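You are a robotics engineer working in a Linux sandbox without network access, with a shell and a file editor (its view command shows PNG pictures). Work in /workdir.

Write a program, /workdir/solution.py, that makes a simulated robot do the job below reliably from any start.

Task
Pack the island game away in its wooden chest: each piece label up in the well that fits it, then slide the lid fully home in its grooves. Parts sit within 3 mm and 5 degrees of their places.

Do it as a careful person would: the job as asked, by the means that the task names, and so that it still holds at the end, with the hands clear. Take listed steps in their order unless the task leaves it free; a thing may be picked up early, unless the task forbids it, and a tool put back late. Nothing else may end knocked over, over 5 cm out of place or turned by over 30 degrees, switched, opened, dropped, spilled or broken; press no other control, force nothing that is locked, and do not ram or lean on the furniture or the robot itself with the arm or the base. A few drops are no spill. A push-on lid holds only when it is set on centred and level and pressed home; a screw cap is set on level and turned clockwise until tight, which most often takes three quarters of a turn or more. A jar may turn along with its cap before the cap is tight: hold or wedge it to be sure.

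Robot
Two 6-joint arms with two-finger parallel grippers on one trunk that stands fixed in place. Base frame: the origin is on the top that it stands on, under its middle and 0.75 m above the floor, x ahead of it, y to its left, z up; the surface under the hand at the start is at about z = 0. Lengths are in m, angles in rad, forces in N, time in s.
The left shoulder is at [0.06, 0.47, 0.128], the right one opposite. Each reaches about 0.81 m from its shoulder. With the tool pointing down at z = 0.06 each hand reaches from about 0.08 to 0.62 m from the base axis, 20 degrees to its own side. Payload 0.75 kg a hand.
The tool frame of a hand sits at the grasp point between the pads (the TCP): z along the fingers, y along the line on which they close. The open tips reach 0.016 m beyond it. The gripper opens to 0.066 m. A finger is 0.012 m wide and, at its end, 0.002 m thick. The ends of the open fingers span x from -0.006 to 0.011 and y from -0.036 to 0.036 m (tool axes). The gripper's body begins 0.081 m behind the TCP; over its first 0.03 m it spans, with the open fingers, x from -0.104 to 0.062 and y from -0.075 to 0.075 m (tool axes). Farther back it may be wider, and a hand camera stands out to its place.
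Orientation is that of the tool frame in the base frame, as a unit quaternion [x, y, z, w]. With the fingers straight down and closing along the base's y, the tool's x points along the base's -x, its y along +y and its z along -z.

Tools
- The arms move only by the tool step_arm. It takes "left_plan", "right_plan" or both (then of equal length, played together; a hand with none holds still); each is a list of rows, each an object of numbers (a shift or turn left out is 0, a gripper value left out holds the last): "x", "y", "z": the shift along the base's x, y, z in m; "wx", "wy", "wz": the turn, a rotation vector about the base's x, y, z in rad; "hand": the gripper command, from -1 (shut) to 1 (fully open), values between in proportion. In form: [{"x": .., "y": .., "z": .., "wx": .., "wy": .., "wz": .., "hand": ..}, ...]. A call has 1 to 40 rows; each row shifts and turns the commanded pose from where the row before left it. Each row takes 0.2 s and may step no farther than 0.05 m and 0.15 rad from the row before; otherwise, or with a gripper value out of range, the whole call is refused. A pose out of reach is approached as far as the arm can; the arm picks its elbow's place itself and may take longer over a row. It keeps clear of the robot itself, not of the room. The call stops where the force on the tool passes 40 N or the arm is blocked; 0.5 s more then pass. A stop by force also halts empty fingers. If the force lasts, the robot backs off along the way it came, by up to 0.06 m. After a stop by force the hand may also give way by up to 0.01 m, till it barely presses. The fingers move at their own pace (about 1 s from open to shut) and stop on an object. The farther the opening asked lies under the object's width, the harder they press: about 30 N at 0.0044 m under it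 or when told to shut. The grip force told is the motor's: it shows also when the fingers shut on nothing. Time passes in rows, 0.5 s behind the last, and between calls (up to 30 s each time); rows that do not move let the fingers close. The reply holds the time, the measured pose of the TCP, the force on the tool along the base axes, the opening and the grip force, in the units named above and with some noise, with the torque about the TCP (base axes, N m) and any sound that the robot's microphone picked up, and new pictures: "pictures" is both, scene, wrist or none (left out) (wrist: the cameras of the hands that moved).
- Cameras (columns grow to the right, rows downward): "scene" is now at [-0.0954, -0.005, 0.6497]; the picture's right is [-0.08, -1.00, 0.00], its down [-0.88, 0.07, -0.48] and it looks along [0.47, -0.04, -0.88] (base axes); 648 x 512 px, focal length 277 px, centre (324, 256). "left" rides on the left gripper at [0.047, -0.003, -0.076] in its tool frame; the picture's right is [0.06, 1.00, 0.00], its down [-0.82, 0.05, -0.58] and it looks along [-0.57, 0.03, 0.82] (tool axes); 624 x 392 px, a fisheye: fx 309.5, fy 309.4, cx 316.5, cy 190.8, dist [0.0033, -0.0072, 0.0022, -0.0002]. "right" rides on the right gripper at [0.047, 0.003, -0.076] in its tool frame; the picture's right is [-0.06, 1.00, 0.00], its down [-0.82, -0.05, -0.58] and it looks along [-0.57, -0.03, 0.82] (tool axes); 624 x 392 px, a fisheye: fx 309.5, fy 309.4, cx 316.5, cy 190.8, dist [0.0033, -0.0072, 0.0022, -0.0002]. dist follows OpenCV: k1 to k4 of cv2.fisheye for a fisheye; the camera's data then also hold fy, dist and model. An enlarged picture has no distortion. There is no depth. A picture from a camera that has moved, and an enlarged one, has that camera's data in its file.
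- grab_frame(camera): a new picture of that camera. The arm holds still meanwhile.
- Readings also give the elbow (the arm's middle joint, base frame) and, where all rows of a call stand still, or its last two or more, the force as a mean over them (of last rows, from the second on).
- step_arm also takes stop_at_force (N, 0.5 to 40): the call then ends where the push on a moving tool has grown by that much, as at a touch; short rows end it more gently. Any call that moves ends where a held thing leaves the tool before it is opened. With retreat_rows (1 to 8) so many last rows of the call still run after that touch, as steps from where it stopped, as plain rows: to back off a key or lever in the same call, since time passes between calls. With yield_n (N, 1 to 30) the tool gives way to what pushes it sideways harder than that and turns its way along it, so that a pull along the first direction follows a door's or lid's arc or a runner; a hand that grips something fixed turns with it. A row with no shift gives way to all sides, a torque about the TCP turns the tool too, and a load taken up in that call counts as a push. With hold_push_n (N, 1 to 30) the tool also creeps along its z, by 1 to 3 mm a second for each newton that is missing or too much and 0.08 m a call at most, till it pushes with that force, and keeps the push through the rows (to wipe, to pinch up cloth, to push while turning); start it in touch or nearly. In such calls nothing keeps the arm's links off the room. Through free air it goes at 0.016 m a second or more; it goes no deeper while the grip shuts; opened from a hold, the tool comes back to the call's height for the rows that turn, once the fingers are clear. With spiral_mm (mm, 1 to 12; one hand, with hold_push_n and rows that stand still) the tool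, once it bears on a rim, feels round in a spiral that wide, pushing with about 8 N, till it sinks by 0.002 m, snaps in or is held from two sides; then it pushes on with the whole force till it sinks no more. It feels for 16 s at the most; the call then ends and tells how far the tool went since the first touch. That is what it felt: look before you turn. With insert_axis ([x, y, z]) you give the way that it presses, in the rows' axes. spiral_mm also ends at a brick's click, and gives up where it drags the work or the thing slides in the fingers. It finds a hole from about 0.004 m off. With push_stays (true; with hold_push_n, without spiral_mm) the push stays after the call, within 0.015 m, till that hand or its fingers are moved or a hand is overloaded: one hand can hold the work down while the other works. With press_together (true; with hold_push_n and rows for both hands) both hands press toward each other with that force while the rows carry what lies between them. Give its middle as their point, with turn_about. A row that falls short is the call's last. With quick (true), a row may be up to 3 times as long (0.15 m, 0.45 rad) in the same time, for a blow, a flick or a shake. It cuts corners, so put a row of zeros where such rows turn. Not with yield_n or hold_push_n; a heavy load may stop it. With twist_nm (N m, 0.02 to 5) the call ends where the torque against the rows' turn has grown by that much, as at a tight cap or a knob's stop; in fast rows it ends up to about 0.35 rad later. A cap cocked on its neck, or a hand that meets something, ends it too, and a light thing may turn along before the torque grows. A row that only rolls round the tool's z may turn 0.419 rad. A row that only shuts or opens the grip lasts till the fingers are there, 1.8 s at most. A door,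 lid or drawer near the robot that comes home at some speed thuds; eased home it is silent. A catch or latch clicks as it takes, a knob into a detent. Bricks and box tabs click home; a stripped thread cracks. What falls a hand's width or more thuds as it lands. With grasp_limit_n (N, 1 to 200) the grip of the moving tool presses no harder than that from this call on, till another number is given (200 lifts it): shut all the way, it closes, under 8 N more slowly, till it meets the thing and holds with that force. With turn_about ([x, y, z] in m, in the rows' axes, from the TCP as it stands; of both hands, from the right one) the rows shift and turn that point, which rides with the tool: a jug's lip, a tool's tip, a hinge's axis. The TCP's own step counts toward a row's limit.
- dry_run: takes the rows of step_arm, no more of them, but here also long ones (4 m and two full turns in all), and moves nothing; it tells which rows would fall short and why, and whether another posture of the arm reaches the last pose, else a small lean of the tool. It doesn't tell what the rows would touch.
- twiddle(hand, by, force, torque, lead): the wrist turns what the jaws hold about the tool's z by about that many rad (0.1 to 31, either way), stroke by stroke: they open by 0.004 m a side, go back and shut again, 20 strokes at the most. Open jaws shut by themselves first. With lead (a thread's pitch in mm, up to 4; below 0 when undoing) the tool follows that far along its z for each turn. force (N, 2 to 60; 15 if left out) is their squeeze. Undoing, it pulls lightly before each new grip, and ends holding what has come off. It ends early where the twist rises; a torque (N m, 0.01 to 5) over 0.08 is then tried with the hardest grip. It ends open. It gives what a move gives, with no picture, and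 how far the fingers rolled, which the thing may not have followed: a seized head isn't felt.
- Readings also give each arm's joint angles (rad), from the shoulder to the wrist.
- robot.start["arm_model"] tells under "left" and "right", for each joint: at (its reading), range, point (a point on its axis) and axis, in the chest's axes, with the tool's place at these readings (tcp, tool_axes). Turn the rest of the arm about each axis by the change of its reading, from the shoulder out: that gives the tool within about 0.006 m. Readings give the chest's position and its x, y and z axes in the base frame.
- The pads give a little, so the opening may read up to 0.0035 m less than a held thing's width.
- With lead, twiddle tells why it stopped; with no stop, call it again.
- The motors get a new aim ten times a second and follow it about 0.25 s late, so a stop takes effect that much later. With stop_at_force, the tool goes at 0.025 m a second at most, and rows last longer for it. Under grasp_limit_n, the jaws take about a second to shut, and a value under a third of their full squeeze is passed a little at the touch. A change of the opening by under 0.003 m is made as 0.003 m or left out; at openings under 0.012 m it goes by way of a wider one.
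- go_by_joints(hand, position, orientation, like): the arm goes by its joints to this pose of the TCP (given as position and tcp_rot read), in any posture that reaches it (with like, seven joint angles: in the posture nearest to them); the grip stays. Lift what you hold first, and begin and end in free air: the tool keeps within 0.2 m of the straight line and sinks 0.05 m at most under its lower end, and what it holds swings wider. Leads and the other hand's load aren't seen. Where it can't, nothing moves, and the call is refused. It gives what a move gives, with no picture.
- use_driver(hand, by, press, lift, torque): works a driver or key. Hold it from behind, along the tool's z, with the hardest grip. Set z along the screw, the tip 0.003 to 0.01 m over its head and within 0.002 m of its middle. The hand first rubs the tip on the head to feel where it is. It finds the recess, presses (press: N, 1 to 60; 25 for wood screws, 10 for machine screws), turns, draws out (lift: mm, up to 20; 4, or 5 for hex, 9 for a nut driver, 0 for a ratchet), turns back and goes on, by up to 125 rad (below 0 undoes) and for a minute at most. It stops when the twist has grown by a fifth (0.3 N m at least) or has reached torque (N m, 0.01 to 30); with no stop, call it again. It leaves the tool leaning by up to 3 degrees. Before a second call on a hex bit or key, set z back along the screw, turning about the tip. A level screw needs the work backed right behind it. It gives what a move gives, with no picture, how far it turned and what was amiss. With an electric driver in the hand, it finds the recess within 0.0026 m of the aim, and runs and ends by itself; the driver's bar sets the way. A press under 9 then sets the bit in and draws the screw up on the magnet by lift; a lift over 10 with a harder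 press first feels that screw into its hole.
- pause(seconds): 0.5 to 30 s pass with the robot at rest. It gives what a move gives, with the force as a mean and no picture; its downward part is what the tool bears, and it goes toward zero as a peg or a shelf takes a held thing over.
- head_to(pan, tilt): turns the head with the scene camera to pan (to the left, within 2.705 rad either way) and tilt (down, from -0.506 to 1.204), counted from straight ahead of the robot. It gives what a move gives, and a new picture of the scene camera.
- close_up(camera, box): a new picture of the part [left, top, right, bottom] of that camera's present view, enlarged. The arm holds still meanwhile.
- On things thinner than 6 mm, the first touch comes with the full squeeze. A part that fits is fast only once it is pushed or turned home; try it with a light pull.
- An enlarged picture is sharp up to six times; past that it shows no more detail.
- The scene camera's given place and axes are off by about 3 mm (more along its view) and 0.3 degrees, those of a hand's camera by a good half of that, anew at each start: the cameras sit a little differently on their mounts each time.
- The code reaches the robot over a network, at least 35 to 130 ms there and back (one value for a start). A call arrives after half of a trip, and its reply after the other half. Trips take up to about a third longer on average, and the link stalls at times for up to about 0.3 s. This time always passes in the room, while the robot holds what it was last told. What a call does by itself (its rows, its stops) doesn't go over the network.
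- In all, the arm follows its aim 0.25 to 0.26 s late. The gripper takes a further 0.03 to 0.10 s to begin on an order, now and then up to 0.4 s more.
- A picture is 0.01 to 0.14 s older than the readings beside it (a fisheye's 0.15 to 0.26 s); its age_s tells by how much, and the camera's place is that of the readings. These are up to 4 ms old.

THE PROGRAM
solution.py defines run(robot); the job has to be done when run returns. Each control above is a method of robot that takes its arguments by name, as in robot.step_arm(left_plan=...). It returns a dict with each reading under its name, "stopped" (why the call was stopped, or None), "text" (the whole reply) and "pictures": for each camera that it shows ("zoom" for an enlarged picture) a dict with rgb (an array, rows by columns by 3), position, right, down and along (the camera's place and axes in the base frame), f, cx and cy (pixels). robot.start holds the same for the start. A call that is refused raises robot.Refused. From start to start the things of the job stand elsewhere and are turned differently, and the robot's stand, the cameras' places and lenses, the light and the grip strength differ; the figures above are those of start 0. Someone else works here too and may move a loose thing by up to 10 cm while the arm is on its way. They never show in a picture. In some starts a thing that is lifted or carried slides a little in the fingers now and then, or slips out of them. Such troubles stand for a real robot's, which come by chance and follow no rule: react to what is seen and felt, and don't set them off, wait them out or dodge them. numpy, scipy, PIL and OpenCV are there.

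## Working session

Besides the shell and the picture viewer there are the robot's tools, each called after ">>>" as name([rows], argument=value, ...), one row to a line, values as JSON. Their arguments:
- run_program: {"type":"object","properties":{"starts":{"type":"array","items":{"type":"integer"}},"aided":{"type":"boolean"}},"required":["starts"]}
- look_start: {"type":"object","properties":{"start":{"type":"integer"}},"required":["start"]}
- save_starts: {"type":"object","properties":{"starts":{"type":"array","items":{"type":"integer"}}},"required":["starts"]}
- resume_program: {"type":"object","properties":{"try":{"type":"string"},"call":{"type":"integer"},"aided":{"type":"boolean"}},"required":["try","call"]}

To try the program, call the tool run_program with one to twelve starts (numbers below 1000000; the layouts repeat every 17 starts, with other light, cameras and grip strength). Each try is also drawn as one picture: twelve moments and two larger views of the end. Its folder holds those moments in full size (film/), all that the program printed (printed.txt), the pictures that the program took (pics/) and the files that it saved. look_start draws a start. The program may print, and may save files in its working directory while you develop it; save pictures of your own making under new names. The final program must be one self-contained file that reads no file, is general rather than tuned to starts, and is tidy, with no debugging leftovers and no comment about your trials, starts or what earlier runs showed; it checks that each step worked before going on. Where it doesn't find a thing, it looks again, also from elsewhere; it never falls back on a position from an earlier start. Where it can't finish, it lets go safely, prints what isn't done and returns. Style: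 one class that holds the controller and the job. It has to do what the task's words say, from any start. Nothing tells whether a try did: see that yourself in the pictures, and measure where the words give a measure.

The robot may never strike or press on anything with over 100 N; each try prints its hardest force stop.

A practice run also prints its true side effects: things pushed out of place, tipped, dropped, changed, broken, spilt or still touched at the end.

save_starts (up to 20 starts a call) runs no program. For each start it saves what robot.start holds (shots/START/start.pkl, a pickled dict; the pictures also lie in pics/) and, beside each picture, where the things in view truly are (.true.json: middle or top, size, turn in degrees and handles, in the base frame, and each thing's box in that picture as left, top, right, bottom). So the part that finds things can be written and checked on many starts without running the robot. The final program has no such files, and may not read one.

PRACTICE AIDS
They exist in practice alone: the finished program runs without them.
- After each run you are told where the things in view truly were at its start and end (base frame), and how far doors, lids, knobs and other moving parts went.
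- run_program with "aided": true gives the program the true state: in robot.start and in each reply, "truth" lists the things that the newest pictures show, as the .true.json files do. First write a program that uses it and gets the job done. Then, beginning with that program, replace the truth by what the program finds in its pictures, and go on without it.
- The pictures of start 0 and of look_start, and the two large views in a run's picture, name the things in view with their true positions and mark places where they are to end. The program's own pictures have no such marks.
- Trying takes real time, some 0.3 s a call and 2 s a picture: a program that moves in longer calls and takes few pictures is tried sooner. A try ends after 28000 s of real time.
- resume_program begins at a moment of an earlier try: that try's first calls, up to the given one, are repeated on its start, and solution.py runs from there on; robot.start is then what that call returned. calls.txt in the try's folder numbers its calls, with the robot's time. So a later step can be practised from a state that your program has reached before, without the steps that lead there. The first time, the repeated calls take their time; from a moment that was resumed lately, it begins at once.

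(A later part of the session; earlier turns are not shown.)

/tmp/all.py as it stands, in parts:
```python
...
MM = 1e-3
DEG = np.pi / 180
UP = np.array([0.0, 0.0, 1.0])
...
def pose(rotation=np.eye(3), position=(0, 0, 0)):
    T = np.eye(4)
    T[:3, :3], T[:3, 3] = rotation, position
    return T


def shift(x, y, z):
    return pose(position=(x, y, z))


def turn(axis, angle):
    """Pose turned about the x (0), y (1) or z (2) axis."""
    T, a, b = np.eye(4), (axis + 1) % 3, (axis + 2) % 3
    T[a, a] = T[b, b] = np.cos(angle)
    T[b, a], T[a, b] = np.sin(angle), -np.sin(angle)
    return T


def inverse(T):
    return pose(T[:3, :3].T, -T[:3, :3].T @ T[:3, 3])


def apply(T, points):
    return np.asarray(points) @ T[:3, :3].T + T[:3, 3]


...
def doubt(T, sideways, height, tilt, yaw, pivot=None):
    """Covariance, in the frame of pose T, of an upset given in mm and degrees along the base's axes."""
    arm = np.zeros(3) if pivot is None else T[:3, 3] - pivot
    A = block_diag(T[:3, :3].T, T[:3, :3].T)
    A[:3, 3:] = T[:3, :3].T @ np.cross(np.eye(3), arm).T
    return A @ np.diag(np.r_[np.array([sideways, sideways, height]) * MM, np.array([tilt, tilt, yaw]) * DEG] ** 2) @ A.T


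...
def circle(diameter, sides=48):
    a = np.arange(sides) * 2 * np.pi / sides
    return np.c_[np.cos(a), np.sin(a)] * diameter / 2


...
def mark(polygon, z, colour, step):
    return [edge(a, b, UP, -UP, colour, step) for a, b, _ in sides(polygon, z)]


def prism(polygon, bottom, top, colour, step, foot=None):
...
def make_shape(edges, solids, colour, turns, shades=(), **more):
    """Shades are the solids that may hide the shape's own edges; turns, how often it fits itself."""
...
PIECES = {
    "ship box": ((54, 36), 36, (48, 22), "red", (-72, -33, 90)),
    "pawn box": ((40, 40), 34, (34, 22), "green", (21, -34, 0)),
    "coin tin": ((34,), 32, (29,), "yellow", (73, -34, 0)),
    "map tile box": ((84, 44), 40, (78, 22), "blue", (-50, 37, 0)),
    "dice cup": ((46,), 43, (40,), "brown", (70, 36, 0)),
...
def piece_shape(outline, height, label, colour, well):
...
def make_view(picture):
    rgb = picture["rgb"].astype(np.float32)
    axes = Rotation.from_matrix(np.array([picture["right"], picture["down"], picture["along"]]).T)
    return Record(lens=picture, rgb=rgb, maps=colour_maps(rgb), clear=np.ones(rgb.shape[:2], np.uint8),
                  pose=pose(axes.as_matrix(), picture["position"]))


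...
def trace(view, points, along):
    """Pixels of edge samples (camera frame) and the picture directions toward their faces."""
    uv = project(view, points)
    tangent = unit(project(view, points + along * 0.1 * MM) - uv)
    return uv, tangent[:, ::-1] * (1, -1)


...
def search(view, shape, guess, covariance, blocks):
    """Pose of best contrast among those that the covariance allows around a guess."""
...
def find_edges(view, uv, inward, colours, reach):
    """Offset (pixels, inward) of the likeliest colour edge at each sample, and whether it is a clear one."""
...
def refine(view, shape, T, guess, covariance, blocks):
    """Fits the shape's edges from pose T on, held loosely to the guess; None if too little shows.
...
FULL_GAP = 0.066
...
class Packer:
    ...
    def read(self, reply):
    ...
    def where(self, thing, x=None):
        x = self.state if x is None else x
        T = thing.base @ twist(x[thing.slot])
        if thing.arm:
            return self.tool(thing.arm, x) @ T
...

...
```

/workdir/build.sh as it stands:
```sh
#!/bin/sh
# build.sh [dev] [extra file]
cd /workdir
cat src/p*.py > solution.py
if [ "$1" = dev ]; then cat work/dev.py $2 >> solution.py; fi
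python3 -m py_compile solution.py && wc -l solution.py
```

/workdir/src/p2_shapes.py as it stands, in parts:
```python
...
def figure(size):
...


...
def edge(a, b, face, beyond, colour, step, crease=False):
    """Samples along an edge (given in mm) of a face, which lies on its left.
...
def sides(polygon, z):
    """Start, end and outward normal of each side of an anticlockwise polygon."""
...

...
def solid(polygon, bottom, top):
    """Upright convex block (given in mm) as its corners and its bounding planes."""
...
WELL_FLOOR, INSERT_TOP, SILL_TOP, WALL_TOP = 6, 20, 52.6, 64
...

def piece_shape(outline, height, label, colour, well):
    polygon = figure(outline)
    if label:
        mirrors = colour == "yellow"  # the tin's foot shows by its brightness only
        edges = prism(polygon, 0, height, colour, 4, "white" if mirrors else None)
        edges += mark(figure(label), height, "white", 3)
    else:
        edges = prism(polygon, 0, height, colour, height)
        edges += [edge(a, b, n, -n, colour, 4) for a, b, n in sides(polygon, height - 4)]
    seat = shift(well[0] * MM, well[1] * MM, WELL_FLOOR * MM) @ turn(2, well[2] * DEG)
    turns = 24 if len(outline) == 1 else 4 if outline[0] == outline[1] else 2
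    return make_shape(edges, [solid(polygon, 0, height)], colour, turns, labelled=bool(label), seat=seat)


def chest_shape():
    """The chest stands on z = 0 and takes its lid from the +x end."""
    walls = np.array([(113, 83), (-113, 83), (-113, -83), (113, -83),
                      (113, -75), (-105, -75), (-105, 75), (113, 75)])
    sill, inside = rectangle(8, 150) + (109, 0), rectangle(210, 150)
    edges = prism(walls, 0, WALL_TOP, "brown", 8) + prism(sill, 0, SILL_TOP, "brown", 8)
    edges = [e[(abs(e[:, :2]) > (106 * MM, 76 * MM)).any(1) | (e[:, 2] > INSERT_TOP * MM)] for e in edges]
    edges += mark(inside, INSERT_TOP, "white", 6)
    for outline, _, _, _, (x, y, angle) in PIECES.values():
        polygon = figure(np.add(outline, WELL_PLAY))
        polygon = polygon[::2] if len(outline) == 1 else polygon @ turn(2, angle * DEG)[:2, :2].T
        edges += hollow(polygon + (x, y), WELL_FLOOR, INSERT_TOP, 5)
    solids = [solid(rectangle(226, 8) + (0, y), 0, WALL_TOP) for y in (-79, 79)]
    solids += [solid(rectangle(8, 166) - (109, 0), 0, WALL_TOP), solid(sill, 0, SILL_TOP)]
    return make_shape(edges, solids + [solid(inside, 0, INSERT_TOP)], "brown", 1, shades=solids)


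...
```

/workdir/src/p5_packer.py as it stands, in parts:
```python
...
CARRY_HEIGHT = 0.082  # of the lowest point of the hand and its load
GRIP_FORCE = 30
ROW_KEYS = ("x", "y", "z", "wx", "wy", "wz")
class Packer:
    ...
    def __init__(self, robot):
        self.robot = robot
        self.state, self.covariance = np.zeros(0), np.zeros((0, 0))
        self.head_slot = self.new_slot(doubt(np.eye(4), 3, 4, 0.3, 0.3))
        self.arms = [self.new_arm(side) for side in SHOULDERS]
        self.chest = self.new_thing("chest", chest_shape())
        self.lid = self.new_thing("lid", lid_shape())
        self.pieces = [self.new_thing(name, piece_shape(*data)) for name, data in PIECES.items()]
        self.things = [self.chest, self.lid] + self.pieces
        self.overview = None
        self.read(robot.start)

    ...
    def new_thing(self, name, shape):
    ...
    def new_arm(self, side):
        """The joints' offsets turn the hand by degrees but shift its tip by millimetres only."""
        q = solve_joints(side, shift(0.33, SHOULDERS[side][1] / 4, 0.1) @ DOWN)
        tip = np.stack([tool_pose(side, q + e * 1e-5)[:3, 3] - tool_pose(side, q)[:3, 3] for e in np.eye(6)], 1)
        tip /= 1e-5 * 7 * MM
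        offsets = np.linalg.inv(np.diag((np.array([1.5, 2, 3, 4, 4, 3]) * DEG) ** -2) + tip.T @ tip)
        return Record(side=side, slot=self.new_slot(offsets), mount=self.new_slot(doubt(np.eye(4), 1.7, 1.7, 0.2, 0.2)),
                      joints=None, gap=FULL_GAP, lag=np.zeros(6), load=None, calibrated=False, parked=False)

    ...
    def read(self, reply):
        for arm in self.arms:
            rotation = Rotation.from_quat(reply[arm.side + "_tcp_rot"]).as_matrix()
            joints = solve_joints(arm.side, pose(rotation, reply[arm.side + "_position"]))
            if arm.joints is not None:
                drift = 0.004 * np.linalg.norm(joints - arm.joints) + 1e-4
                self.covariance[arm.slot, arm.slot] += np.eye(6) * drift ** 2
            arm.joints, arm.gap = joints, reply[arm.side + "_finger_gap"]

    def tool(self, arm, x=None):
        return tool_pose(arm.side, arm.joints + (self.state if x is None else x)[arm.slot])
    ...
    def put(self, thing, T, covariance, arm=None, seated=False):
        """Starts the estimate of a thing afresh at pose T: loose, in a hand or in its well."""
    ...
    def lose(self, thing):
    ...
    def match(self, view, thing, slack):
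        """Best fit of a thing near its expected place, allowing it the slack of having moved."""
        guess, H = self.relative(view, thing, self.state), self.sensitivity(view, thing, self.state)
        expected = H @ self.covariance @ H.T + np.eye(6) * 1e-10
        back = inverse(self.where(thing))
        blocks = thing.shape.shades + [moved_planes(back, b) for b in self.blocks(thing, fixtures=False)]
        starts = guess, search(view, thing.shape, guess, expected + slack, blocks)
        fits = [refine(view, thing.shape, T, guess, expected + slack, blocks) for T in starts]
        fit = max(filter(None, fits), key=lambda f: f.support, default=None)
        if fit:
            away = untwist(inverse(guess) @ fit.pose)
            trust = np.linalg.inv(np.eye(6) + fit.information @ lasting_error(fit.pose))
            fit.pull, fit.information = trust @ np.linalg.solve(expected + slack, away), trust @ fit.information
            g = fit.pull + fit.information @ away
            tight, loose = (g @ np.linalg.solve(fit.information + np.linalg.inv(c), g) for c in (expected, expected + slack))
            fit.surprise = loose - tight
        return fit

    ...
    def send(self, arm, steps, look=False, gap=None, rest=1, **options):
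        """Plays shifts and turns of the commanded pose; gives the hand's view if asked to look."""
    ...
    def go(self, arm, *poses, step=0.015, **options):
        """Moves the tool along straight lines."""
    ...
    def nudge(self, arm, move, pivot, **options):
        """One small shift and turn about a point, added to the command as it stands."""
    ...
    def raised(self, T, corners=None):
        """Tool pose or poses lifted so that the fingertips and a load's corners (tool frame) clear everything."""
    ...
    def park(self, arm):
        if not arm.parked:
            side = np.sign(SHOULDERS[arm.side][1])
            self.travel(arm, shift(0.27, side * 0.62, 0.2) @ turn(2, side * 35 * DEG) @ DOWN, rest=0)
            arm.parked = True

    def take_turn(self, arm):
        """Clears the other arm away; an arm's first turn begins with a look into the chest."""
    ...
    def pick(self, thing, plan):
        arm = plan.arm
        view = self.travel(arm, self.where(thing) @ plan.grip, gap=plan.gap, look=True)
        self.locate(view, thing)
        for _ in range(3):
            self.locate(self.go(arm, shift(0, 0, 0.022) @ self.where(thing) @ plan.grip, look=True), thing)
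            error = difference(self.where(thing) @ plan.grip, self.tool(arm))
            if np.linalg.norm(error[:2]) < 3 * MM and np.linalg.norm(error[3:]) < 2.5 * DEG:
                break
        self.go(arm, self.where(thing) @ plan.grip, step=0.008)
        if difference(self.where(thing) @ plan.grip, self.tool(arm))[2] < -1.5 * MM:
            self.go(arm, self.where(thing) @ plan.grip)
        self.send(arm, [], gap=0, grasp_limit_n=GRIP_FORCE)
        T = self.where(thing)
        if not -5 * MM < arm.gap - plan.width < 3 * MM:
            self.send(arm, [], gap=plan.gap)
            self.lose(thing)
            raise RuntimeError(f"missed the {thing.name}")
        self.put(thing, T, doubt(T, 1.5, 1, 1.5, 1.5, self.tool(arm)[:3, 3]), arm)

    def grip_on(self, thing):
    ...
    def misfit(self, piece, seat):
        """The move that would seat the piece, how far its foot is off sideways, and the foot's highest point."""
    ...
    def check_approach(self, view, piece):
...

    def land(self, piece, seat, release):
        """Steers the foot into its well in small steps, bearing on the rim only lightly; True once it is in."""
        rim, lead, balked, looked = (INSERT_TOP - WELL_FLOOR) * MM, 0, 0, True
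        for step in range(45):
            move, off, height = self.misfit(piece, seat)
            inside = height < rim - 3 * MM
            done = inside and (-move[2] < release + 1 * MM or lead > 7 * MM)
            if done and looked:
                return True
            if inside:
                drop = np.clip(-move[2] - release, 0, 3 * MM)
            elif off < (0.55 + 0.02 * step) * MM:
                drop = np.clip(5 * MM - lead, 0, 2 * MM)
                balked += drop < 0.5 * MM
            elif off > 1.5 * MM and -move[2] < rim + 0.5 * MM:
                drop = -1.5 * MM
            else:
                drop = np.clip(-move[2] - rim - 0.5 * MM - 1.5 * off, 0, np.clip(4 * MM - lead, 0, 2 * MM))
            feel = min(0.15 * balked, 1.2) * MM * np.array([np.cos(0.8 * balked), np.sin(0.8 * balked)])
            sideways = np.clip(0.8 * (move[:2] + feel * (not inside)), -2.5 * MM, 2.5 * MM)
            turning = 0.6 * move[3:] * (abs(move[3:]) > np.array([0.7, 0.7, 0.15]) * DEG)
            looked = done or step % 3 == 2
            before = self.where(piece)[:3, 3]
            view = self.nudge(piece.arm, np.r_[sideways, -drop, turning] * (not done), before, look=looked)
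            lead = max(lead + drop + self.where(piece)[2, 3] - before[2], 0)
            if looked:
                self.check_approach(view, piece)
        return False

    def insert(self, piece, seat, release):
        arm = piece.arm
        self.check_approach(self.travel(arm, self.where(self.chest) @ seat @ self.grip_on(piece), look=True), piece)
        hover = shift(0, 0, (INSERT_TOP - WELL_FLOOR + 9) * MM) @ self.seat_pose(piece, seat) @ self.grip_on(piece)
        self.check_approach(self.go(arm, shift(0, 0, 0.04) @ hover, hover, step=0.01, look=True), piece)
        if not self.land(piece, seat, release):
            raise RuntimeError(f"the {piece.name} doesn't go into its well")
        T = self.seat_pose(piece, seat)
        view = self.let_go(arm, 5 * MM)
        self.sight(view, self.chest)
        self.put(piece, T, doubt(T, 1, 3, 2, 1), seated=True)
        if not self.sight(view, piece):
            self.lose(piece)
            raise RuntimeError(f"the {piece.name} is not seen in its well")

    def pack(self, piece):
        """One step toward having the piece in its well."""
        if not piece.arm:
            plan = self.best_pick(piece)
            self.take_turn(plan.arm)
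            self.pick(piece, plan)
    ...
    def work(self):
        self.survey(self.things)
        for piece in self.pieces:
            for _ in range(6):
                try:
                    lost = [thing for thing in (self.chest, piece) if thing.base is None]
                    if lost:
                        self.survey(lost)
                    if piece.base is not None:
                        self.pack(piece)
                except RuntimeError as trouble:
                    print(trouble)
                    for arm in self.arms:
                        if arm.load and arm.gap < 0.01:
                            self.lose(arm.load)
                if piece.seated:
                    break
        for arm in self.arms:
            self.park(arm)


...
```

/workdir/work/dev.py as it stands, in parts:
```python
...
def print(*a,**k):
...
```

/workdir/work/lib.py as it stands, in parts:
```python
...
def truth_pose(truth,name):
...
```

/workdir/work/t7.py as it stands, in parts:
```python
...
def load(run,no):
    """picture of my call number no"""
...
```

View /tmp/m.png

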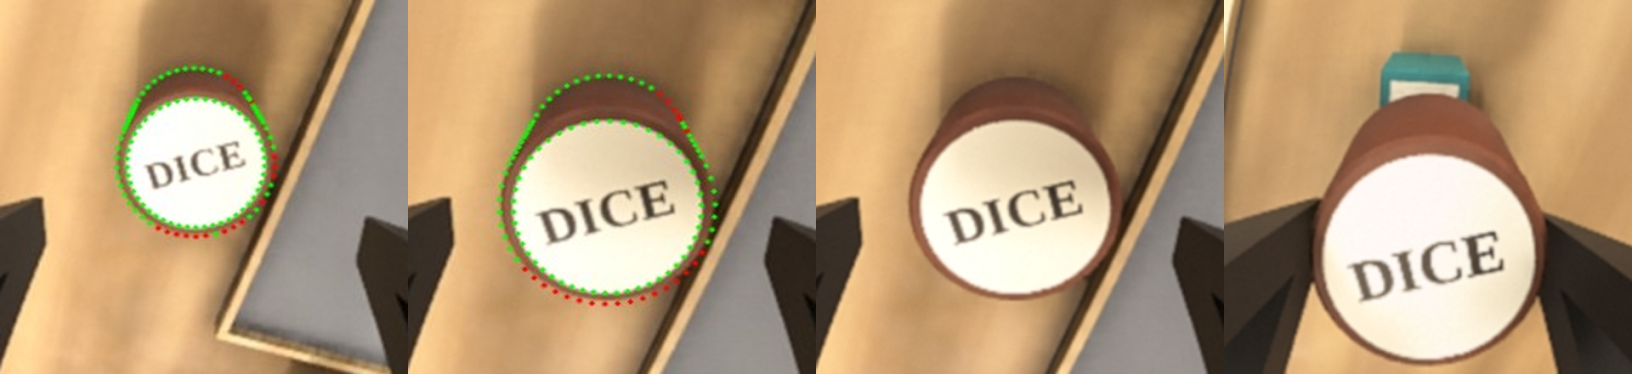

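```bash
cd /workdir && cat > work/t8.py <<'E'
exec(open('/workdir/work/t7.py').read().split("if __name__")[0])
for run,no in (('011_start0',173),('011_start0',174),('011_start0',187),('011_start1',120),('011_start2',122)):
    try: r,cam,pic=load(run,no)
    except Exception as e: print(run,no,e); continue
    view=make_view(pic)
    t=truth_pose(r['truth'],'dice cup')
    g=inverse(view.pose)@t; out=[]
    s0=piece_shape(*PIECES['dice cup']); cov=np.diag(np.r_[[8e-3]*3,[3*DEG]*3]**2)
    g=refine(view,s0,search(view,s0,g,cov,[]),g,cov,[]).pose
    for hb,lab in itertools.product((43,42,41,40),(39,40,41)):
        s=make_shape(prism(circle(46),0,hb,'brown',4)+mark(circle(lab),43,'white',3),s0.solids,'brown',24)
        f=refine(view,s,g,g,cov,[])
        uv,inw=trace(view,apply(f.pose,s.points[f.rows]),s.along[f.rows]@f.pose[:3,:3].T); off,cl=find_edges(view,uv,inw,s.colours[f.rows],2.0)
        out.append('%d/%d %.2f %.2f'%(hb,lab,f.support,np.mean(np.where(cl,np.minimum(abs(off),1.5),1.5))))
    print(run,no,' | '.join(out))
E
python3 work/t8.py; for s in 0 1 2; do grep -A3 "DONE" runs/011_start$s/dev.txt >/dev/null; done; sed -n '/#98 .*INSERT/,/#145 /p' runs/011_start0/dev.txt | cut -c1-120 | grep -v "left chest" | head -64
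```

```text
011_start0 173 43/39 0.79 1.00 | 43/40 0.83 0.62 | 43/41 0.88 0.31 | 42/39 0.91 0.93 | 42/40 0.90 0.48 | 42/41 0.91 0.25 | 41/39 0.91 0.76 | 41/40 0.91 0.30 | 41/41 0.91 0.33 | 40/39 0.90 0.57 | 40/40 0.91 0.27 | 40/41 0.91 0.51
011_start0 174 43/39 0.71 1.09 | 43/40 0.75 0.71 | 43/41 0.79 0.41 | 42/39 0.88 1.11 | 42/40 0.89 0.53 | 42/41 0.88 0.33 | 41/39 0.86 0.80 | 41/40 0.89 0.30 | 41/41 0.89 0.56 | 40/39 0.77 0.53 | 40/40 0.84 0.45 | 40/41 0.74 0.81
011_start0 187 43/39 0.69 0.92 | 43/40 0.74 0.68 | 43/41 0.75 0.44 | 42/39 0.88 1.10 | 42/40 0.88 0.55 | 42/41 0.89 0.32 | 41/39 0.86 0.79 | 41/40 0.91 0.28 | 41/41 0.92 0.53 | 40/39 0.80 0.52 | 40/40 0.87 0.41 | 40/41 0.87 0.89
011_start1 120 43/39 0.79 1.05 | 43/40 0.88 0.65 | 43/41 0.85 0.30 | 42/39 0.96 0.99 | 42/40 0.96 0.38 | 42/41 0.96 0.30 | 41/39 0.93 0.66 | 41/40 0.95 0.24 | 41/41 0.95 0.56 | 40/39 0.78 0.46 | 40/40 0.83 0.45 | 40/41 0.79 0.55
011_start2 122 43/39 0.79 1.17 | 43/40 0.81 0.70 | 43/41 0.89 0.34 | 42/39 0.96 1.04 | 42/40 0.96 0.42 | 42/41 0.96 0.25 | 41/39 0.89 0.70 | 41/40 0.93 0.21 | 41/41 0.95 0.60 | 40/39 0.79 0.47 | 40/40 0.80 0.44 | 40/41 0.78 0.58
#98 t211 INSERT map tile box release 2 q [-1.   0.8  0.9 -0.   1.5  0.6]
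#99 t215   see left map tile box held OK sup 0.92 con 0.60 n137 surp 1 inn [0.8 0.7 0.8] [ 0.2  0.1 -0.1] vs truth [12.8
#100 t217   see left map tile box held OK sup 0.96 con 0.56 n138 surp 17 inn [-0.1 -0.6  0. ] [-0.2 -0.4  0.2] vs truth 
#100 t217   misfit off 5.92 h 18.6 tilt 0.2 xy 4.99 -3.04 yaw 0.16 F [ 2.4 -3.7  0.8]
#101 t219   misfit off 3.23 h 25.2 tilt 0.5 xy 3.16 0.06 yaw 0.14 F [-4.7  7.7 -2. ]
#102 t220   misfit off 2.52 h 24.5 tilt 0.5 xy 2.26 0.96 yaw 0.13 F [-5.8  6.4 -1.8]
#103 t221   see left map tile box held OK sup 0.94 con 0.57 n137 surp 3 inn [0.2 0.2 0.1] [ 0.2  0.1 -0.2] vs truth [10.
#103 t221   misfit off 0.27 h 24.7 tilt 0.4 xy 0.25 -0.00 yaw 0.05 F [-4.   5.5 -1.8]
#104 t222   misfit off 0.79 h 25.2 tilt 0.4 xy -0.66 0.39 yaw 0.04 F [-5.3  6.8 -1.5]
#105 t223   misfit off 0.88 h 25.1 tilt 0.4 xy -0.76 0.39 yaw 0.04 F [ 0.7 -0.9  0.3]
#106 t224   see left map tile box held OK sup 0.94 con 0.56 n138 surp 1 inn [-0.2  0.1  0. ] [ 0.1  0.3 -0.1] vs truth [
#106 t224   misfit off 0.89 h 24.8 tilt 0.3 xy -0.84 0.17 yaw 0.06 F [ 0.2 -0.7  0.5]
#107 t225   misfit off 0.92 h 22.8 tilt 0.2 xy -0.79 -0.40 yaw 0.07 F [ 1.9 -3.2  0.3]
#108 t226   misfit off 0.96 h 22.5 tilt 0.3 xy -0.75 -0.55 yaw 0.07 F [ 0.8 -0.9  0.3]
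#109 t227   see left map tile box held OK sup 0.95 con 0.57 n138 surp 0 inn [ 0.1  0.  -0.2] [-0. -0. -0.] vs truth [10.
#109 t227   misfit off 0.94 h 21.6 tilt 0.0 xy -0.18 -0.88 yaw 0.07 F [ 2.7 -3.4  0.2]
#110 t228   misfit off 1.02 h 21.2 tilt 0.0 xy 0.02 -0.98 yaw 0.08 F [ 0.9 -1.6 -0.5]
#111 t229   misfit off 0.96 h 21.1 tilt 0.0 xy 0.32 -0.78 yaw 0.24 F [-0.8  2.7 -1.2]
#112 t230   see left map tile box held OK sup 0.95 con 0.57 n137 surp 0 inn [-0.1 -0.  -0.2] [0.  0.2 0.1] vs truth [10.
#112 t230   misfit off 0.92 h 21.1 tilt 0.0 xy 0.39 -0.71 yaw 0.21 F [-3.   5.1 -1.3]
#113 t232   misfit off 0.46 h 22.9 tilt 0.2 xy -0.12 0.33 yaw 0.21 F [-4.7  6.3 -1.8]
#114 t233   misfit off 0.95 h 23.3 tilt 0.3 xy -0.47 0.79 yaw 0.05 F [-4.3  6.2 -1.2]
#115 t234   see left map tile box held OK sup 0.94 con 0.57 n138 surp 10 inn [-0.  -0.4  0.1] [-0.   0.1  0.1] vs truth 
#115 t234   misfit off 0.84 h 23.2 tilt 0.2 xy -0.63 0.54 yaw 0.03 F [-0.7  0.3  0.1]
#116 t235   misfit off 0.97 h 19.6 tilt 0.1 xy 0.25 -0.87 yaw -0.12 F [ 1.9 -4.   0.8]
#117 t236   misfit off 0.77 h 19.1 tilt 0.0 xy 0.09 -0.70 yaw -0.12 F [-0.5 -1.  -0.3]
#118 t237   see left map tile box held OK sup 0.94 con 0.57 n138 surp 2 inn [-0.2 -0.1 -0. ] [0.1 0.2 0. ] vs truth [10.
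#118 t237   misfit off 0.78 h 19.3 tilt 0.0 xy 0.04 -0.72 yaw -0.12 F [ 0.4 -0.2  0.1]
#119 t238   misfit off 0.26 h 18.6 tilt 0.1 xy -0.10 -0.05 yaw -0.28 F [ 0.8 -0.4  0.4]
#120 t239   misfit off 0.46 h 17.2 tilt 0.1 xy 0.20 -0.25 yaw -0.27 F [ 2.  -2.8  0.3]
#121 t240   see left map tile box held OK sup 0.90 con 0.57 n138 surp 1 inn [ 0.3 -0.1 -0.3] [-0.1 -0.3  0.1] vs truth [
#121 t240   misfit off 1.46 h 15.3 tilt 0.2 xy 1.34 0.54 yaw 0.02 F [ 1.7 -2.9  0.3]
#122 t242   misfit off 1.78 h 15.1 tilt 0.2 xy 1.65 0.65 yaw 0.02 F [-2.   2.6 -1.2]
#123 t242   misfit off 1.69 h 15.1 tilt 0.2 xy 1.55 0.64 yaw 0.02 F [-0.6  2.1 -1.3]
#124 t243   see left map tile box held OK sup 0.93 con 0.57 n138 surp 2 inn [ 0.3 -0.2 -0.4] [-0.1 -0.3 -0. ] vs truth [
#124 t243   misfit off 1.92 h 15.1 tilt 0.2 xy 1.87 0.38 yaw 0.03 F [-3.7  5.1 -1.6]
#125 t245   misfit off 1.50 h 15.4 tilt 0.2 xy 1.35 0.37 yaw 0.19 F [-3.8  6.8 -1.9]
#126 t246   misfit off 1.41 h 15.5 tilt 0.3 xy 1.20 0.54 yaw 0.19 F [-4.4  5.5 -1.6]
#127 t247   see left map tile box held OK sup 0.90 con 0.56 n137 surp 6 inn [ 0.5 -0.2 -0.5] [-0.  -0.2  0.1] vs truth [
#127 t247   misfit off 1.51 h 15.5 tilt 0.3 xy 1.31 0.52 yaw 0.19 F [-0.5  0.3 -0.4]
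#128 t248   misfit off 1.45 h 13.9 tilt 0.1 xy -0.72 -1.08 yaw -0.29 F [ 1.9 -2.9  0.8]
#129 t249   misfit off 1.45 h 13.7 tilt 0.1 xy -0.72 -1.08 yaw -0.29 F [ 1.1 -0.5 -0.4]
#130 t250   see left map tile box held OK sup 0.86 con 0.56 n125 surp 7 inn [-0.1  0.4  0.4] [ 0.1 -0.  -0. ] vs truth [
#130 t250   misfit off 1.29 h 11.7 tilt 0.1 xy -0.73 -0.98 yaw -0.12 F [ 1.9 -4.2  0.8]
#131 t251   misfit off 0.34 h 11.8 tilt 0.1 xy 0.01 -0.32 yaw 0.05 F [-1.5  3.  -0.7]
#132 t252   misfit off 1.19 h 11.9 tilt 0.1 xy 1.08 0.15 yaw 0.21 F [-0.5  1.5 -1.8]
#133 t253   see left map tile box held OK sup 0.90 con 0.56 n126 surp 9 inn [ 0.5  0.2 -0. ] [-0.  -0.2  0. ] vs truth [
#133 t253   misfit off 1.20 h 11.9 tilt 0.2 xy 1.07 0.17 yaw 0.21 F [-0.2  0.2  0. ]
#134 t255   misfit off 1.14 h 11.8 tilt 0.3 xy 0.84 0.54 yaw -0.28 F [-2.5  5.3 -1.3]
#135 t256   misfit off 0.85 h 13.0 tilt 0.3 xy 0.46 0.69 yaw 0.05 F [-4.4  7.2 -2.4]
#136 t256   see left map tile box held OK sup 0.87 con 0.56 n127 surp 3 inn [ 0.2  0.1 -0.3] [ 0.  -0.3 -0. ] vs truth [
#136 t256   misfit off 0.80 h 13.0 tilt 0.4 xy 0.39 0.68 yaw 0.05 F [-2.3  2.3 -0.3]
#137 t258   misfit off 0.83 h 12.9 tilt 0.3 xy 0.34 0.73 yaw 0.04 F [-1.8  2.9 -0.4]
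#138 t259   misfit off 0.74 h 12.9 tilt 0.3 xy 0.13 0.62 yaw 0.21 F [-4.6  5.9 -1.4]
#139 t260   see left map tile box held OK sup 0.87 con 0.57 n127 surp 1 inn [-0.2  0.2  0.3] [0.1 0.1 0.1] vs truth [10.
#139 t260   misfit off 0.83 h 12.5 tilt 0.3 xy -0.65 0.31 yaw 0.21 F [-2.4  2.1  0.1]
#140 t261   misfit off 1.30 h 12.3 tilt 0.3 xy -1.26 -0.20 yaw 0.05 F [-1.5  0.7 -0.4]
#141 t262   misfit off 1.29 h 11.3 tilt 0.2 xy -1.00 -0.77 yaw 0.05 F [ 1.8 -2.6 -0.1]
#142 t263   see left map tile box held OK sup 0.93 con 0.54 n122 surp 1 inn [0.2 0.1 0.1] [-0.  -0.1 -0. ] vs truth [9.9
#142 t263   misfit off 0.97 h 6.7 tilt 0.1 xy 0.46 -0.81 yaw -0.08 F [ 3.5 -5.   0.2]
#143 t265   misfit off 1.03 h 4.8 tilt 0.1 xy 0.45 -0.89 yaw -0.06 F [ 3.3 -3.7  0.1]
#144 t265   misfit off 0.59 h 4.7 tilt 0.2 xy 0.19 -0.53 yaw -0.06 F [ 1.  -1.9  0.1]
#145 t266   see left map tile box held OK sup 0.91 con 0.55 n123 surp 0 inn [-0.1  0.   0. ] [ 0.   0.2 -0. ] vs truth [
```

```bash
cd /workdir && python3 - <<'E'
p=open('src/p2_shapes.py').read()
a=p.index('def piece_shape('); b=p.index('def chest_shape')
p=p[:a]+'''def piece_shape(name):
    outline, height, label, colour, (x, y, angle) = PIECES[name]
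    polygon = figure(outline)
    if label:
        shoulder = height - 2 * (name == "dice cup")
        foot = "white" if name == "coin tin" else colour  # the tin mirrors; its foot shows by brightness only
        edges = prism(polygon, 0, shoulder, colour, 4, foot) + mark(figure(label), height, "white", 3)
    else:
        edges = prism(polygon, 0, height, colour, height)
        edges += [edge(a, b, n, -n, colour, 4) for a, b, n in sides(polygon, height - 4)]
    seat = shift(x * MM, y * MM, WELL_FLOOR * MM) @ turn(2, angle * DEG)
    turns = 24 if len(outline) == 1 else 4 if outline[0] == outline[1] else 2
    return make_shape(edges, [solid(polygon, 0, height)], colour, turns, labelled=bool(label), seat=seat)


def squeezed(shape, axis, share):
    """The shape made narrower by a share along an axis; it bulges a little across that."""
    across = np.cross(UP, axis)
    stretch = np.eye(3) + share * (0.3 * np.outer(across, across) - np.outer(axis, axis))
    return Record(**{**vars(shape), "points": shape.points @ stretch})


'''+p[b:]
open('src/p2_shapes.py','w').write(p)

p=open('src/p5_packer.py').read()
p=p.replace("self.new_thing(name, piece_shape(*data)) for name, data in PIECES.items()]","self.new_thing(name, piece_shape(name)) for name in PIECES]")
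p=p.replace("GRIP_FORCE = 30","GRIP_FORCE = 12")
p=p.replace('''        starts = guess, search(view, thing.shape, guess, expected + slack, blocks)
        fits = [refine(view, thing.shape, T, guess, expected + slack, blocks) for T in starts]
''','''        shape = thing.shape
        if thing.arm and thing is not self.lid:
            share = np.clip(1 - (thing.arm.gap + PAD_GIVE) / thing.arm.span, 0, 0.15)
            shape = squeezed(shape, self.grip_on(thing)[:3, 1], share)
        starts = guess, search(view, shape, guess, expected + slack, blocks)
        fits = [refine(view, shape, T, guess, expected + slack, blocks) for T in starts]
''')
p=p.replace("GRIP_FORCE = 12\n","GRIP_FORCE = 12  # the boxes and the cup give in a harder grip\nPAD_GIVE = 1.1 * MM\n")
p=p.replace("joints=None, gap=FULL_GAP, lag=np.zeros(6), load=None, calibrated=False, parked=False)","joints=None, gap=FULL_GAP, force=None, lag=np.zeros(6), load=None, span=None,\n                      calibrated=False, parked=False)")
p=p.replace('''            arm.joints, arm.gap = joints, reply[arm.side + "_finger_gap"]
''','''            arm.joints, arm.gap = joints, reply[arm.side + "_finger_gap"]
            arm.force = np.array(reply[arm.side + "_wrist_force"])
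''')
p=p.replace('''        self.send(arm, [], gap=0, grasp_limit_n=GRIP_FORCE)
        T = self.where(thing)
        if not -5 * MM < arm.gap - plan.width < 3 * MM:
            self.send(arm, [], gap=plan.gap)
            self.lose(thing)
            raise RuntimeError(f"missed the {thing.name}")
        self.put(thing, T, doubt(T, 1.5, 1, 1.5, 1.5, self.tool(arm)[:3, 3]), arm)
''','''        self.send(arm, [], gap=0, grasp_limit_n=200 if thing is self.lid else GRIP_FORCE)
        T, arm.span = self.where(thing), plan.width
        if not -6 * MM < arm.gap - plan.width < 3 * MM:
            self.send(arm, [], gap=plan.gap)
            self.lose(thing)
            raise RuntimeError(f"missed the {thing.name}")
        self.put(thing, T, doubt(T, 1.5, 1, 1.5, 1.5, self.tool(arm)[:3, 3]), arm)
''')
a=p.index('    def land(self'); b=p.index('    def insert(self')
p=p[:a]+'''    def land(self, piece, seat, release):
        """Steers the foot into its well in small steps, bearing on the rim only lightly; True once it is in."""
        arm, rim = piece.arm, (INSERT_TOP - WELL_FLOOR) * MM
        free, balked, looked = min(arm.force[2], 2), 0, True
        for step in range(60):
            move, off, highest = self.misfit(piece, seat)
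            height, push, inside = -move[2], arm.force[2] - free, highest < rim - 1.2 * MM
            done = highest < rim - 4 * MM and (height < release + 1 * MM or push > 4)
            if done and looked:
                return True
            if push > (5 if inside else 2):
                drop = -1.5 * MM * (off > 1.2 * MM or push > 4)
                balked += 1
            elif inside:
                drop = np.clip(height - release, 0, 3 * MM)
            elif off < (0.9 + 0.01 * step) * MM:
                drop = np.clip(height - rim, 1.2 * MM, 3 * MM)
            else:
                drop = np.clip(height - rim - off, -1 * MM * (off > 2 * MM), 3 * MM)
            feel = np.clip(0.2 * balked - 0.6, 0, 1.3) * MM * np.array([np.cos(0.7 * balked), np.sin(0.7 * balked)])
            sideways = np.clip(0.8 * (move[:2] + feel * (not inside)), -2.5 * MM, 2.5 * MM)
            turning = 0.6 * move[3:] * (abs(move[3:]) > np.array([0.7, 0.7, 0.2]) * DEG)
            looked = done or step % 3 == 2
            view = self.nudge(arm, np.r_[sideways, -drop, turning] * (not done), self.where(piece)[:3, 3], look=looked)
            if looked:
                self.check_approach(view, piece)
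        return False

'''+p[b:]
p=p.replace('''            self.lose(piece)
            raise RuntimeError(f"the {piece.name} is not seen in its well")
''','''            self.lose(piece)
            raise RuntimeError(f"the {piece.name} is not seen in its well")
        move = self.misfit(piece, seat)[0]
        if -move[2] > 2.5 * MM or np.linalg.norm(move[3:5]) > 4.5 * DEG:
            T = self.where(piece)
            self.put(piece, T, doubt(T, 2, 2, 5, 3))
            raise RuntimeError(f"the {piece.name} doesn't sit down in its well")
''')
p=p.replace('''                        if arm.load and arm.gap < 0.01:
                            self.lose(arm.load)
''','''                        if not arm.parked:
                            self.send(arm, [], rest=4)
                            if arm.load and arm.gap < arm.span - 7 * MM:
                                self.lose(arm.load)
                            self.go(arm, self.raised(self.tool(arm)))
''')
open('src/p5_packer.py','w').write(p)
E
sed -i "s/piece_shape(\*PIECES\[\([^]]*\)\])/piece_shape(\1)/" work/t*.py
./build.sh dev
```

```text
1189 solution.py
```

>>> run_program(starts=[0,1,2,3,4,5], aided=true)

```text
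start 0: the program ran to its end; ended at 389 s after 181 calls; force stops 0; side effects: none; picture: runs/012_start0/film.png
truly, at the start (base frame, m): wooden game chest middle [0.325, -0.043, 0.032], turned -91.0 degrees; map tile box middle [0.572, 0.059, 0.02], turned -177.0 degrees; dice cup middle [0.159, 0.19, 0.022], turned 34.0 degrees; sand timer middle [0.007, -0.151, 0.022], turned -1.0 degrees; ship box middle [0.343, 0.315, 0.023], turned 171.0 degrees; tide card box middle [0.552, 0.335, 0.022], turned -167.0 degrees; pawn box middle [0.254, 0.191, 0.022], turned -111.0 degrees; coin tin middle [0.252, -0.354, 0.021], turned 16.0 degrees; sliding lid middle [0.413, -0.346, 0.017], turned -70.0 degrees; parts tray middle [0.34, 0.245, 0.006], turned -90.0 degrees; parts tray middle [0.368, -0.363, 0.006], turned -70.0 degrees
truly, at the end (base frame, m): wooden game chest middle [0.325, -0.042, 0.032], turned -91.0 degrees; map tile box middle [0.362, 0.009, 0.026], turned 89.0 degrees; dice cup middle [0.359, -0.112, 0.028], turned -84.0 degrees; sand timer middle [0.362, -0.063, 0.028], turned -15.0 degrees; ship box middle [0.293, 0.03, 0.024], turned -91.0 degrees; tide card box middle [0.294, -0.015, 0.028], turned -91.0 degrees; pawn box middle [0.289, -0.062, 0.023], turned -91.0 degrees; coin tin middle [0.289, -0.115, 0.022], turned 78.0 degrees; sliding lid middle [0.413, -0.346, 0.017], turned -70.0 degrees; orange walking shorts middle [0.397, -0.712, 0.028], its own corners (two of the hem, then the upper outer ends) [[0.434, -0.735, 0.001], [0.426, -0.641, 0.001], [0.44, -0.628, 0.044], [0.463, -0.754, 0.011]], the middle of its top edge [0.406, -0.629, 0.051], 22% lying open; folded shorts middle [0.122, -0.751, 0.024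], turned -89.0 degrees; folded shorts middle [0.104, -0.765, 0.008], turned -91.0 degrees; parts tray middle [0.368, -0.363, 0.006], turned -70.0 degrees; parts tray middle [0.34, 0.245, 0.006], turned -90.0 degrees
calls 181 real 405 s seated 7

start 1: the program ran to its end; ended at 390 s after 190 calls; force stops 0; side effects: none; picture: runs/012_start1/film.png
truly, at the start (base frame, m): wooden game chest middle [0.305, -0.04, 0.032], turned -90.0 degrees; map tile box middle [0.329, 0.165, 0.025], turned 137.0 degrees; dice cup middle [0.12, 0.215, 0.022], turned 171.0 degrees; sand timer middle [0.296, -0.279, 0.027], turned 3.0 degrees; ship box middle [0.574, 0.335, 0.018], turned 139.0 degrees; tide card box middle [0.415, 0.206, 0.027], turned 144.0 degrees; pawn box middle [0.529, 0.101, 0.017], turned 22.0 degrees; coin tin middle [0.18, -0.106, 0.016], turned 76.0 degrees; sliding lid middle [0.422, -0.307, 0.017], turned -91.0 degrees; parts tray middle [0.34, 0.245, 0.006], turned -90.0 degrees; parts tray middle [0.374, -0.306, 0.006], turned -91.0 degrees
truly, at the end (base frame, m): wooden game chest middle [0.306, -0.038, 0.032], turned -91.0 degrees; map tile box middle [0.343, 0.011, 0.026], turned 89.0 degrees; dice cup middle [0.34, -0.108, 0.028], turned 142.0 degrees; sand timer middle [0.343, -0.06, 0.028], turned 18.0 degrees; ship box middle [0.273, 0.033, 0.024], turned 89.0 degrees; tide card box middle [0.275, -0.012, 0.028], turned -91.0 degrees; pawn box middle [0.271, -0.059, 0.023], turned 89.0 degrees; coin tin middle [0.272, -0.111, 0.022], turned 152.0 degrees; sliding lid middle [0.422, -0.307, 0.017], turned -91.0 degrees; orange walking shorts middle [0.397, -0.712, 0.028], its own corners (two of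 the hem, then the upper outer ends) [[0.434, -0.735, 0.001], [0.426, -0.641, 0.001], [0.44, -0.628, 0.044], [0.463, -0.754, 0.011]], the middle of its top edge [0.406, -0.629, 0.051], 22% lying open; folded shorts middle [0.122, -0.751, 0.024], turned -89.0 degrees; folded shorts middle [0.104, -0.766, 0.008], turned -91.0 degrees; parts tray middle [0.374, -0.306, 0.006], turned -91.0 degrees; parts tray middle [0.34, 0.245, 0.006], turned -90.0 degrees
the tide card box doesn't sit down in its well
calls 190 real 410 s seated 7

start 2: the program ran to its end; ended at 467 s after 228 calls; force stops 0; side effects: none; picture: runs/012_start2/film.png
truly, at the start (base frame, m): wooden game chest middle [0.323, -0.03, 0.032], turned -93.0 degrees; map tile box middle [0.313, 0.325, 0.025], turned 38.0 degrees; dice cup middle [0.559, 0.29, 0.022], turned -162.0 degrees; sand timer middle [0.258, -0.439, 0.027], turned 84.0 degrees; ship box middle [0.577, 0.027, 0.018], turned -19.0 degrees; tide card box middle [0.238, 0.436, 0.022], turned 122.0 degrees; pawn box middle [0.128, 0.32, 0.017], turned -87.0 degrees; coin tin middle [0.283, -0.241, 0.021], turned -41.0 degrees; sliding lid middle [0.404, -0.344, 0.017], turned -87.0 degrees; parts tray middle [0.34, 0.245, 0.006], turned -90.0 degrees; parts tray middle [0.356, -0.347, 0.006], turned -87.0 degrees
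truly, at the end (base frame, m): wooden game chest middle [0.26, -0.067, 0.032], turned -93.0 degrees; map tile box middle [0.299, -0.018, 0.026], turned 87.0 degrees; dice cup middle [0.292, -0.137, 0.028], turned 178.0 degrees; sand timer middle [0.297, -0.089, 0.028], turned 134.0 degrees; ship box middle [0.23, 0.006, 0.024], turned -93.0 degrees; tide card box middle [0.231, -0.04, 0.028], turned 87.0 degrees; pawn box middle [0.224, -0.085, 0.023], turned -92.0 degrees; coin tin middle [0.222, -0.138, 0.022], turned 5.0 degrees; sliding lid middle [0.404, -0.344, 0.017], turned -87.0 degrees; orange walking shorts middle [0.397, -0.712, 0.028], its own corners (two of the hem, then the upper outer ends) [[0.434, -0.735, 0.001], [0.426, -0.641, 0.001], [0.44, -0.628, 0.044], [0.463, -0.754, 0.011]], the middle of its top edge [0.406, -0.629, 0.051], 22% lying open; folded shorts middle [0.122, -0.751, 0.024], turned -89.0 degrees; folded shorts middle [0.104, -0.766, 0.008], turned -91.0 degrees; parts tray middle [0.356, -0.347, 0.006], turned -87.0 degrees; parts tray middle [0.34, 0.245, 0.006], turned -90.0 degrees
the chest is not where it was
#142 STOPPED stopped in row 5 (left hand): the held thing left the tool; the commanded pose is now the measured one
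stopped in row 5 (left hand): the held thing left the tool; the commanded pose is now the measured one
the sand timer doesn't sit down in its well
missed the sand timer
calls 228 real 492 s seated 7

start 3: the program ran to its end; ended at 362 s after 170 calls; force stops 0; side effects: none; picture: runs/012_start3/film.png
truly, at the start (base frame, m): wooden game chest middle [0.301, -0.041, 0.032], turned -89.0 degrees; map tile box middle [0.443, 0.353, 0.025], turned -93.0 degrees; dice cup middle [0.33, 0.363, 0.027], turned -128.0 degrees; sand timer middle [0.087, -0.304, 0.022], turned -31.0 degrees; ship box middle [0.271, 0.185, 0.023], turned -135.0 degrees; tide card box middle [0.233, 0.358, 0.027], turned -161.0 degrees; pawn box middle [0.181, 0.28, 0.017], turned 170.0 degrees; coin tin middle [0.277, -0.427, 0.021], turned -43.0 degrees; sliding lid middle [0.409, -0.34, 0.017], turned -86.0 degrees; parts tray middle [0.35, 0.264, 0.006], turned -89.0 degrees; parts tray middle [0.361, -0.343, 0.006], turned -86.0 degrees
truly, at the end (base frame, m): wooden game chest middle [0.3, -0.041, 0.032], turned -90.0 degrees; map tile box middle [0.336, 0.01, 0.026], turned -89.0 degrees; dice cup middle [0.337, -0.11, 0.028], turned 144.0 degrees; sand timer middle [0.339, -0.061, 0.028], turned -43.0 degrees; ship box middle [0.267, 0.03, 0.024], turned 90.0 degrees; tide card box middle [0.269, -0.015, 0.028], turned -90.0 degrees; pawn box middle [0.266, -0.062, 0.023], turned -90.0 degrees; coin tin middle [0.266, -0.115, 0.022], turned 31.0 degrees; sliding lid middle [0.409, -0.34, 0.017], turned -86.0 degrees; orange walking shorts middle [0.397, -0.712, 0.028], its own corners (two of the hem, then the upper outer ends) [[0.434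, -0.735, 0.001], [0.426, -0.641, 0.001], [0.44, -0.628, 0.044], [0.463, -0.754, 0.011]], the middle of its top edge [0.406, -0.629, 0.051], 22% lying open; folded shorts middle [0.122, -0.751, 0.024], turned -89.0 degrees; folded shorts middle [0.104, -0.766, 0.008], turned -91.0 degrees; parts tray middle [0.361, -0.343, 0.006], turned -86.0 degrees; parts tray middle [0.35, 0.264, 0.006], turned -89.0 degrees
calls 170 real 375 s seated 7

start 4: the program ran to its end; ended at 423 s after 262 calls; force stops 0; side effects: none; picture: runs/012_start4/film.png
truly, at the start (base frame, m): wooden game chest middle [0.309, -0.036, 0.032], turned -94.0 degrees; map tile box middle [0.465, 0.014, 0.02], turned 107.0 degrees; dice cup middle [0.534, 0.331, 0.022], turned 2.0 degrees; sand timer middle [0.228, -0.317, 0.027], turned 91.0 degrees; ship box middle [0.354, 0.175, 0.023], turned -30.0 degrees; tide card box middle [0.224, 0.414, 0.022], turned -103.0 degrees; pawn box middle [0.42, 0.285, 0.022], turned -123.0 degrees; coin tin middle [0.266, -0.432, 0.021], turned 49.0 degrees; sliding lid middle [0.392, -0.347, 0.017], turned -92.0 degrees; parts tray middle [0.34, 0.245, 0.006], turned -90.0 degrees; parts tray middle [0.344, -0.345, 0.006], turned -92.0 degrees
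truly, at the end (base frame, m): wooden game chest middle [0.31, -0.034, 0.032], turned -95.0 degrees; map tile box middle [0.351, 0.013, 0.026], turned 85.0 degrees; dice cup middle [0.341, -0.107, 0.028], turned -81.0 degrees; sand timer middle [0.346, -0.058, 0.028], turned 108.0 degrees; ship box middle [0.282, 0.039, 0.024], turned 85.0 degrees; tide card box middle [0.28, -0.005, 0.028], turned -94.0 degrees; pawn box middle [0.273, -0.052, 0.023], turned -95.0 degrees; coin tin middle [0.259, -0.396, 0.022], turned 10.0 degrees; sliding lid middle [0.392, -0.347, 0.017], turned -92.0 degrees; orange walking shorts middle [0.397, -0.712, 0.028], its own corners (two of the hem, then the upper outer ends) [[0.434, -0.735, 0.001], [0.426, -0.641, 0.001], [0.44, -0.628, 0.044], [0.463, -0.754, 0.011]], the middle of its top edge [0.406, -0.629, 0.051], 22% lying open; folded shorts middle [0.122, -0.751, 0.024], turned -89.0 degrees; folded shorts middle [0.104, -0.766, 0.008], turned -91.0 degrees; parts tray middle [0.344, -0.345, 0.006], turned -92.0 degrees; parts tray middle [0.34, 0.245, 0.006], turned -90.0 degrees
#57 STOPPED stopped in row 6 (right hand): the held thing left the tool; the commanded pose is now the measured one
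stopped in row 6 (right hand): the held thing left the tool; the commanded pose is now the measured one
calls 262 real 486 s seated 6

start 5: the program ran to its end; ended at 447 s after 207 calls; force stops 0; side effects: none; picture: runs/012_start5/film.png
truly, at the start (base frame, m): wooden game chest middle [0.285, -0.025, 0.032], turned -88.0 degrees; map tile box middle [0.434, 0.255, 0.025], turned -9.0 degrees; dice cup middle [0.541, -0.017, 0.022], turned -127.0 degrees; sand timer middle [0.044, -0.123, 0.022], turned -82.0 degrees; ship box middle [0.2, 0.285, 0.018], turned -23.0 degrees; tide card box middle [0.384, 0.201, 0.027], turned 110.0 degrees; pawn box middle [0.369, 0.342, 0.022], turned 9.0 degrees; coin tin middle [0.297, -0.417, 0.021], turned -23.0 degrees; sliding lid middle [0.418, -0.348, 0.017], turned -83.0 degrees; parts tray middle [0.372, 0.281, 0.006], turned -104.0 degrees; parts tray middle [0.37, -0.354, 0.006], turned -83.0 degrees
truly, at the end (base frame, m): wooden game chest middle [0.286, -0.023, 0.032], turned -89.0 degrees; map tile box middle [0.321, 0.028, 0.026], turned 91.0 degrees; dice cup middle [0.324, -0.091, 0.028], turned 174.0 degrees; sand timer middle [0.324, -0.042, 0.028], turned -88.0 degrees; ship box middle [0.251, 0.047, 0.024], turned 91.0 degrees; tide card box middle [0.254, 0.003, 0.028], turned 91.0 degrees; pawn box middle [0.252, -0.043, 0.023], turned 1.0 degrees; coin tin middle [0.254, -0.097, 0.022], turned 26.0 degrees; sliding lid middle [0.418, -0.348, 0.017], turned -83.0 degrees; orange walking shorts middle [0.397, -0.712, 0.028], its own corners (two of the hem, then the upper outer ends) [[0.434, -0.735, 0.001], [0.426, -0.641, 0.001], [0.44, -0.628, 0.044],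 [0.463, -0.754, 0.011]], the middle of its top edge [0.406, -0.629, 0.051], 22% lying open; folded shorts middle [0.122, -0.751, 0.024], turned -89.0 degrees; folded shorts middle [0.104, -0.766, 0.008], turned -91.0 degrees; parts tray middle [0.37, -0.354, 0.006], turned -83.0 degrees; parts tray middle [0.372, 0.281, 0.006], turned -104.0 degrees
the dice cup is not where it was
the tide card box doesn't sit down in its well
#161 STOPPED stopped in row 1 (right hand): the held thing left the tool; the commanded pose is now the measured one
stopped in row 1 (right hand): the held thing left the tool; the commanded pose is now the measured one
calls 207 real 463 s seated 7
```

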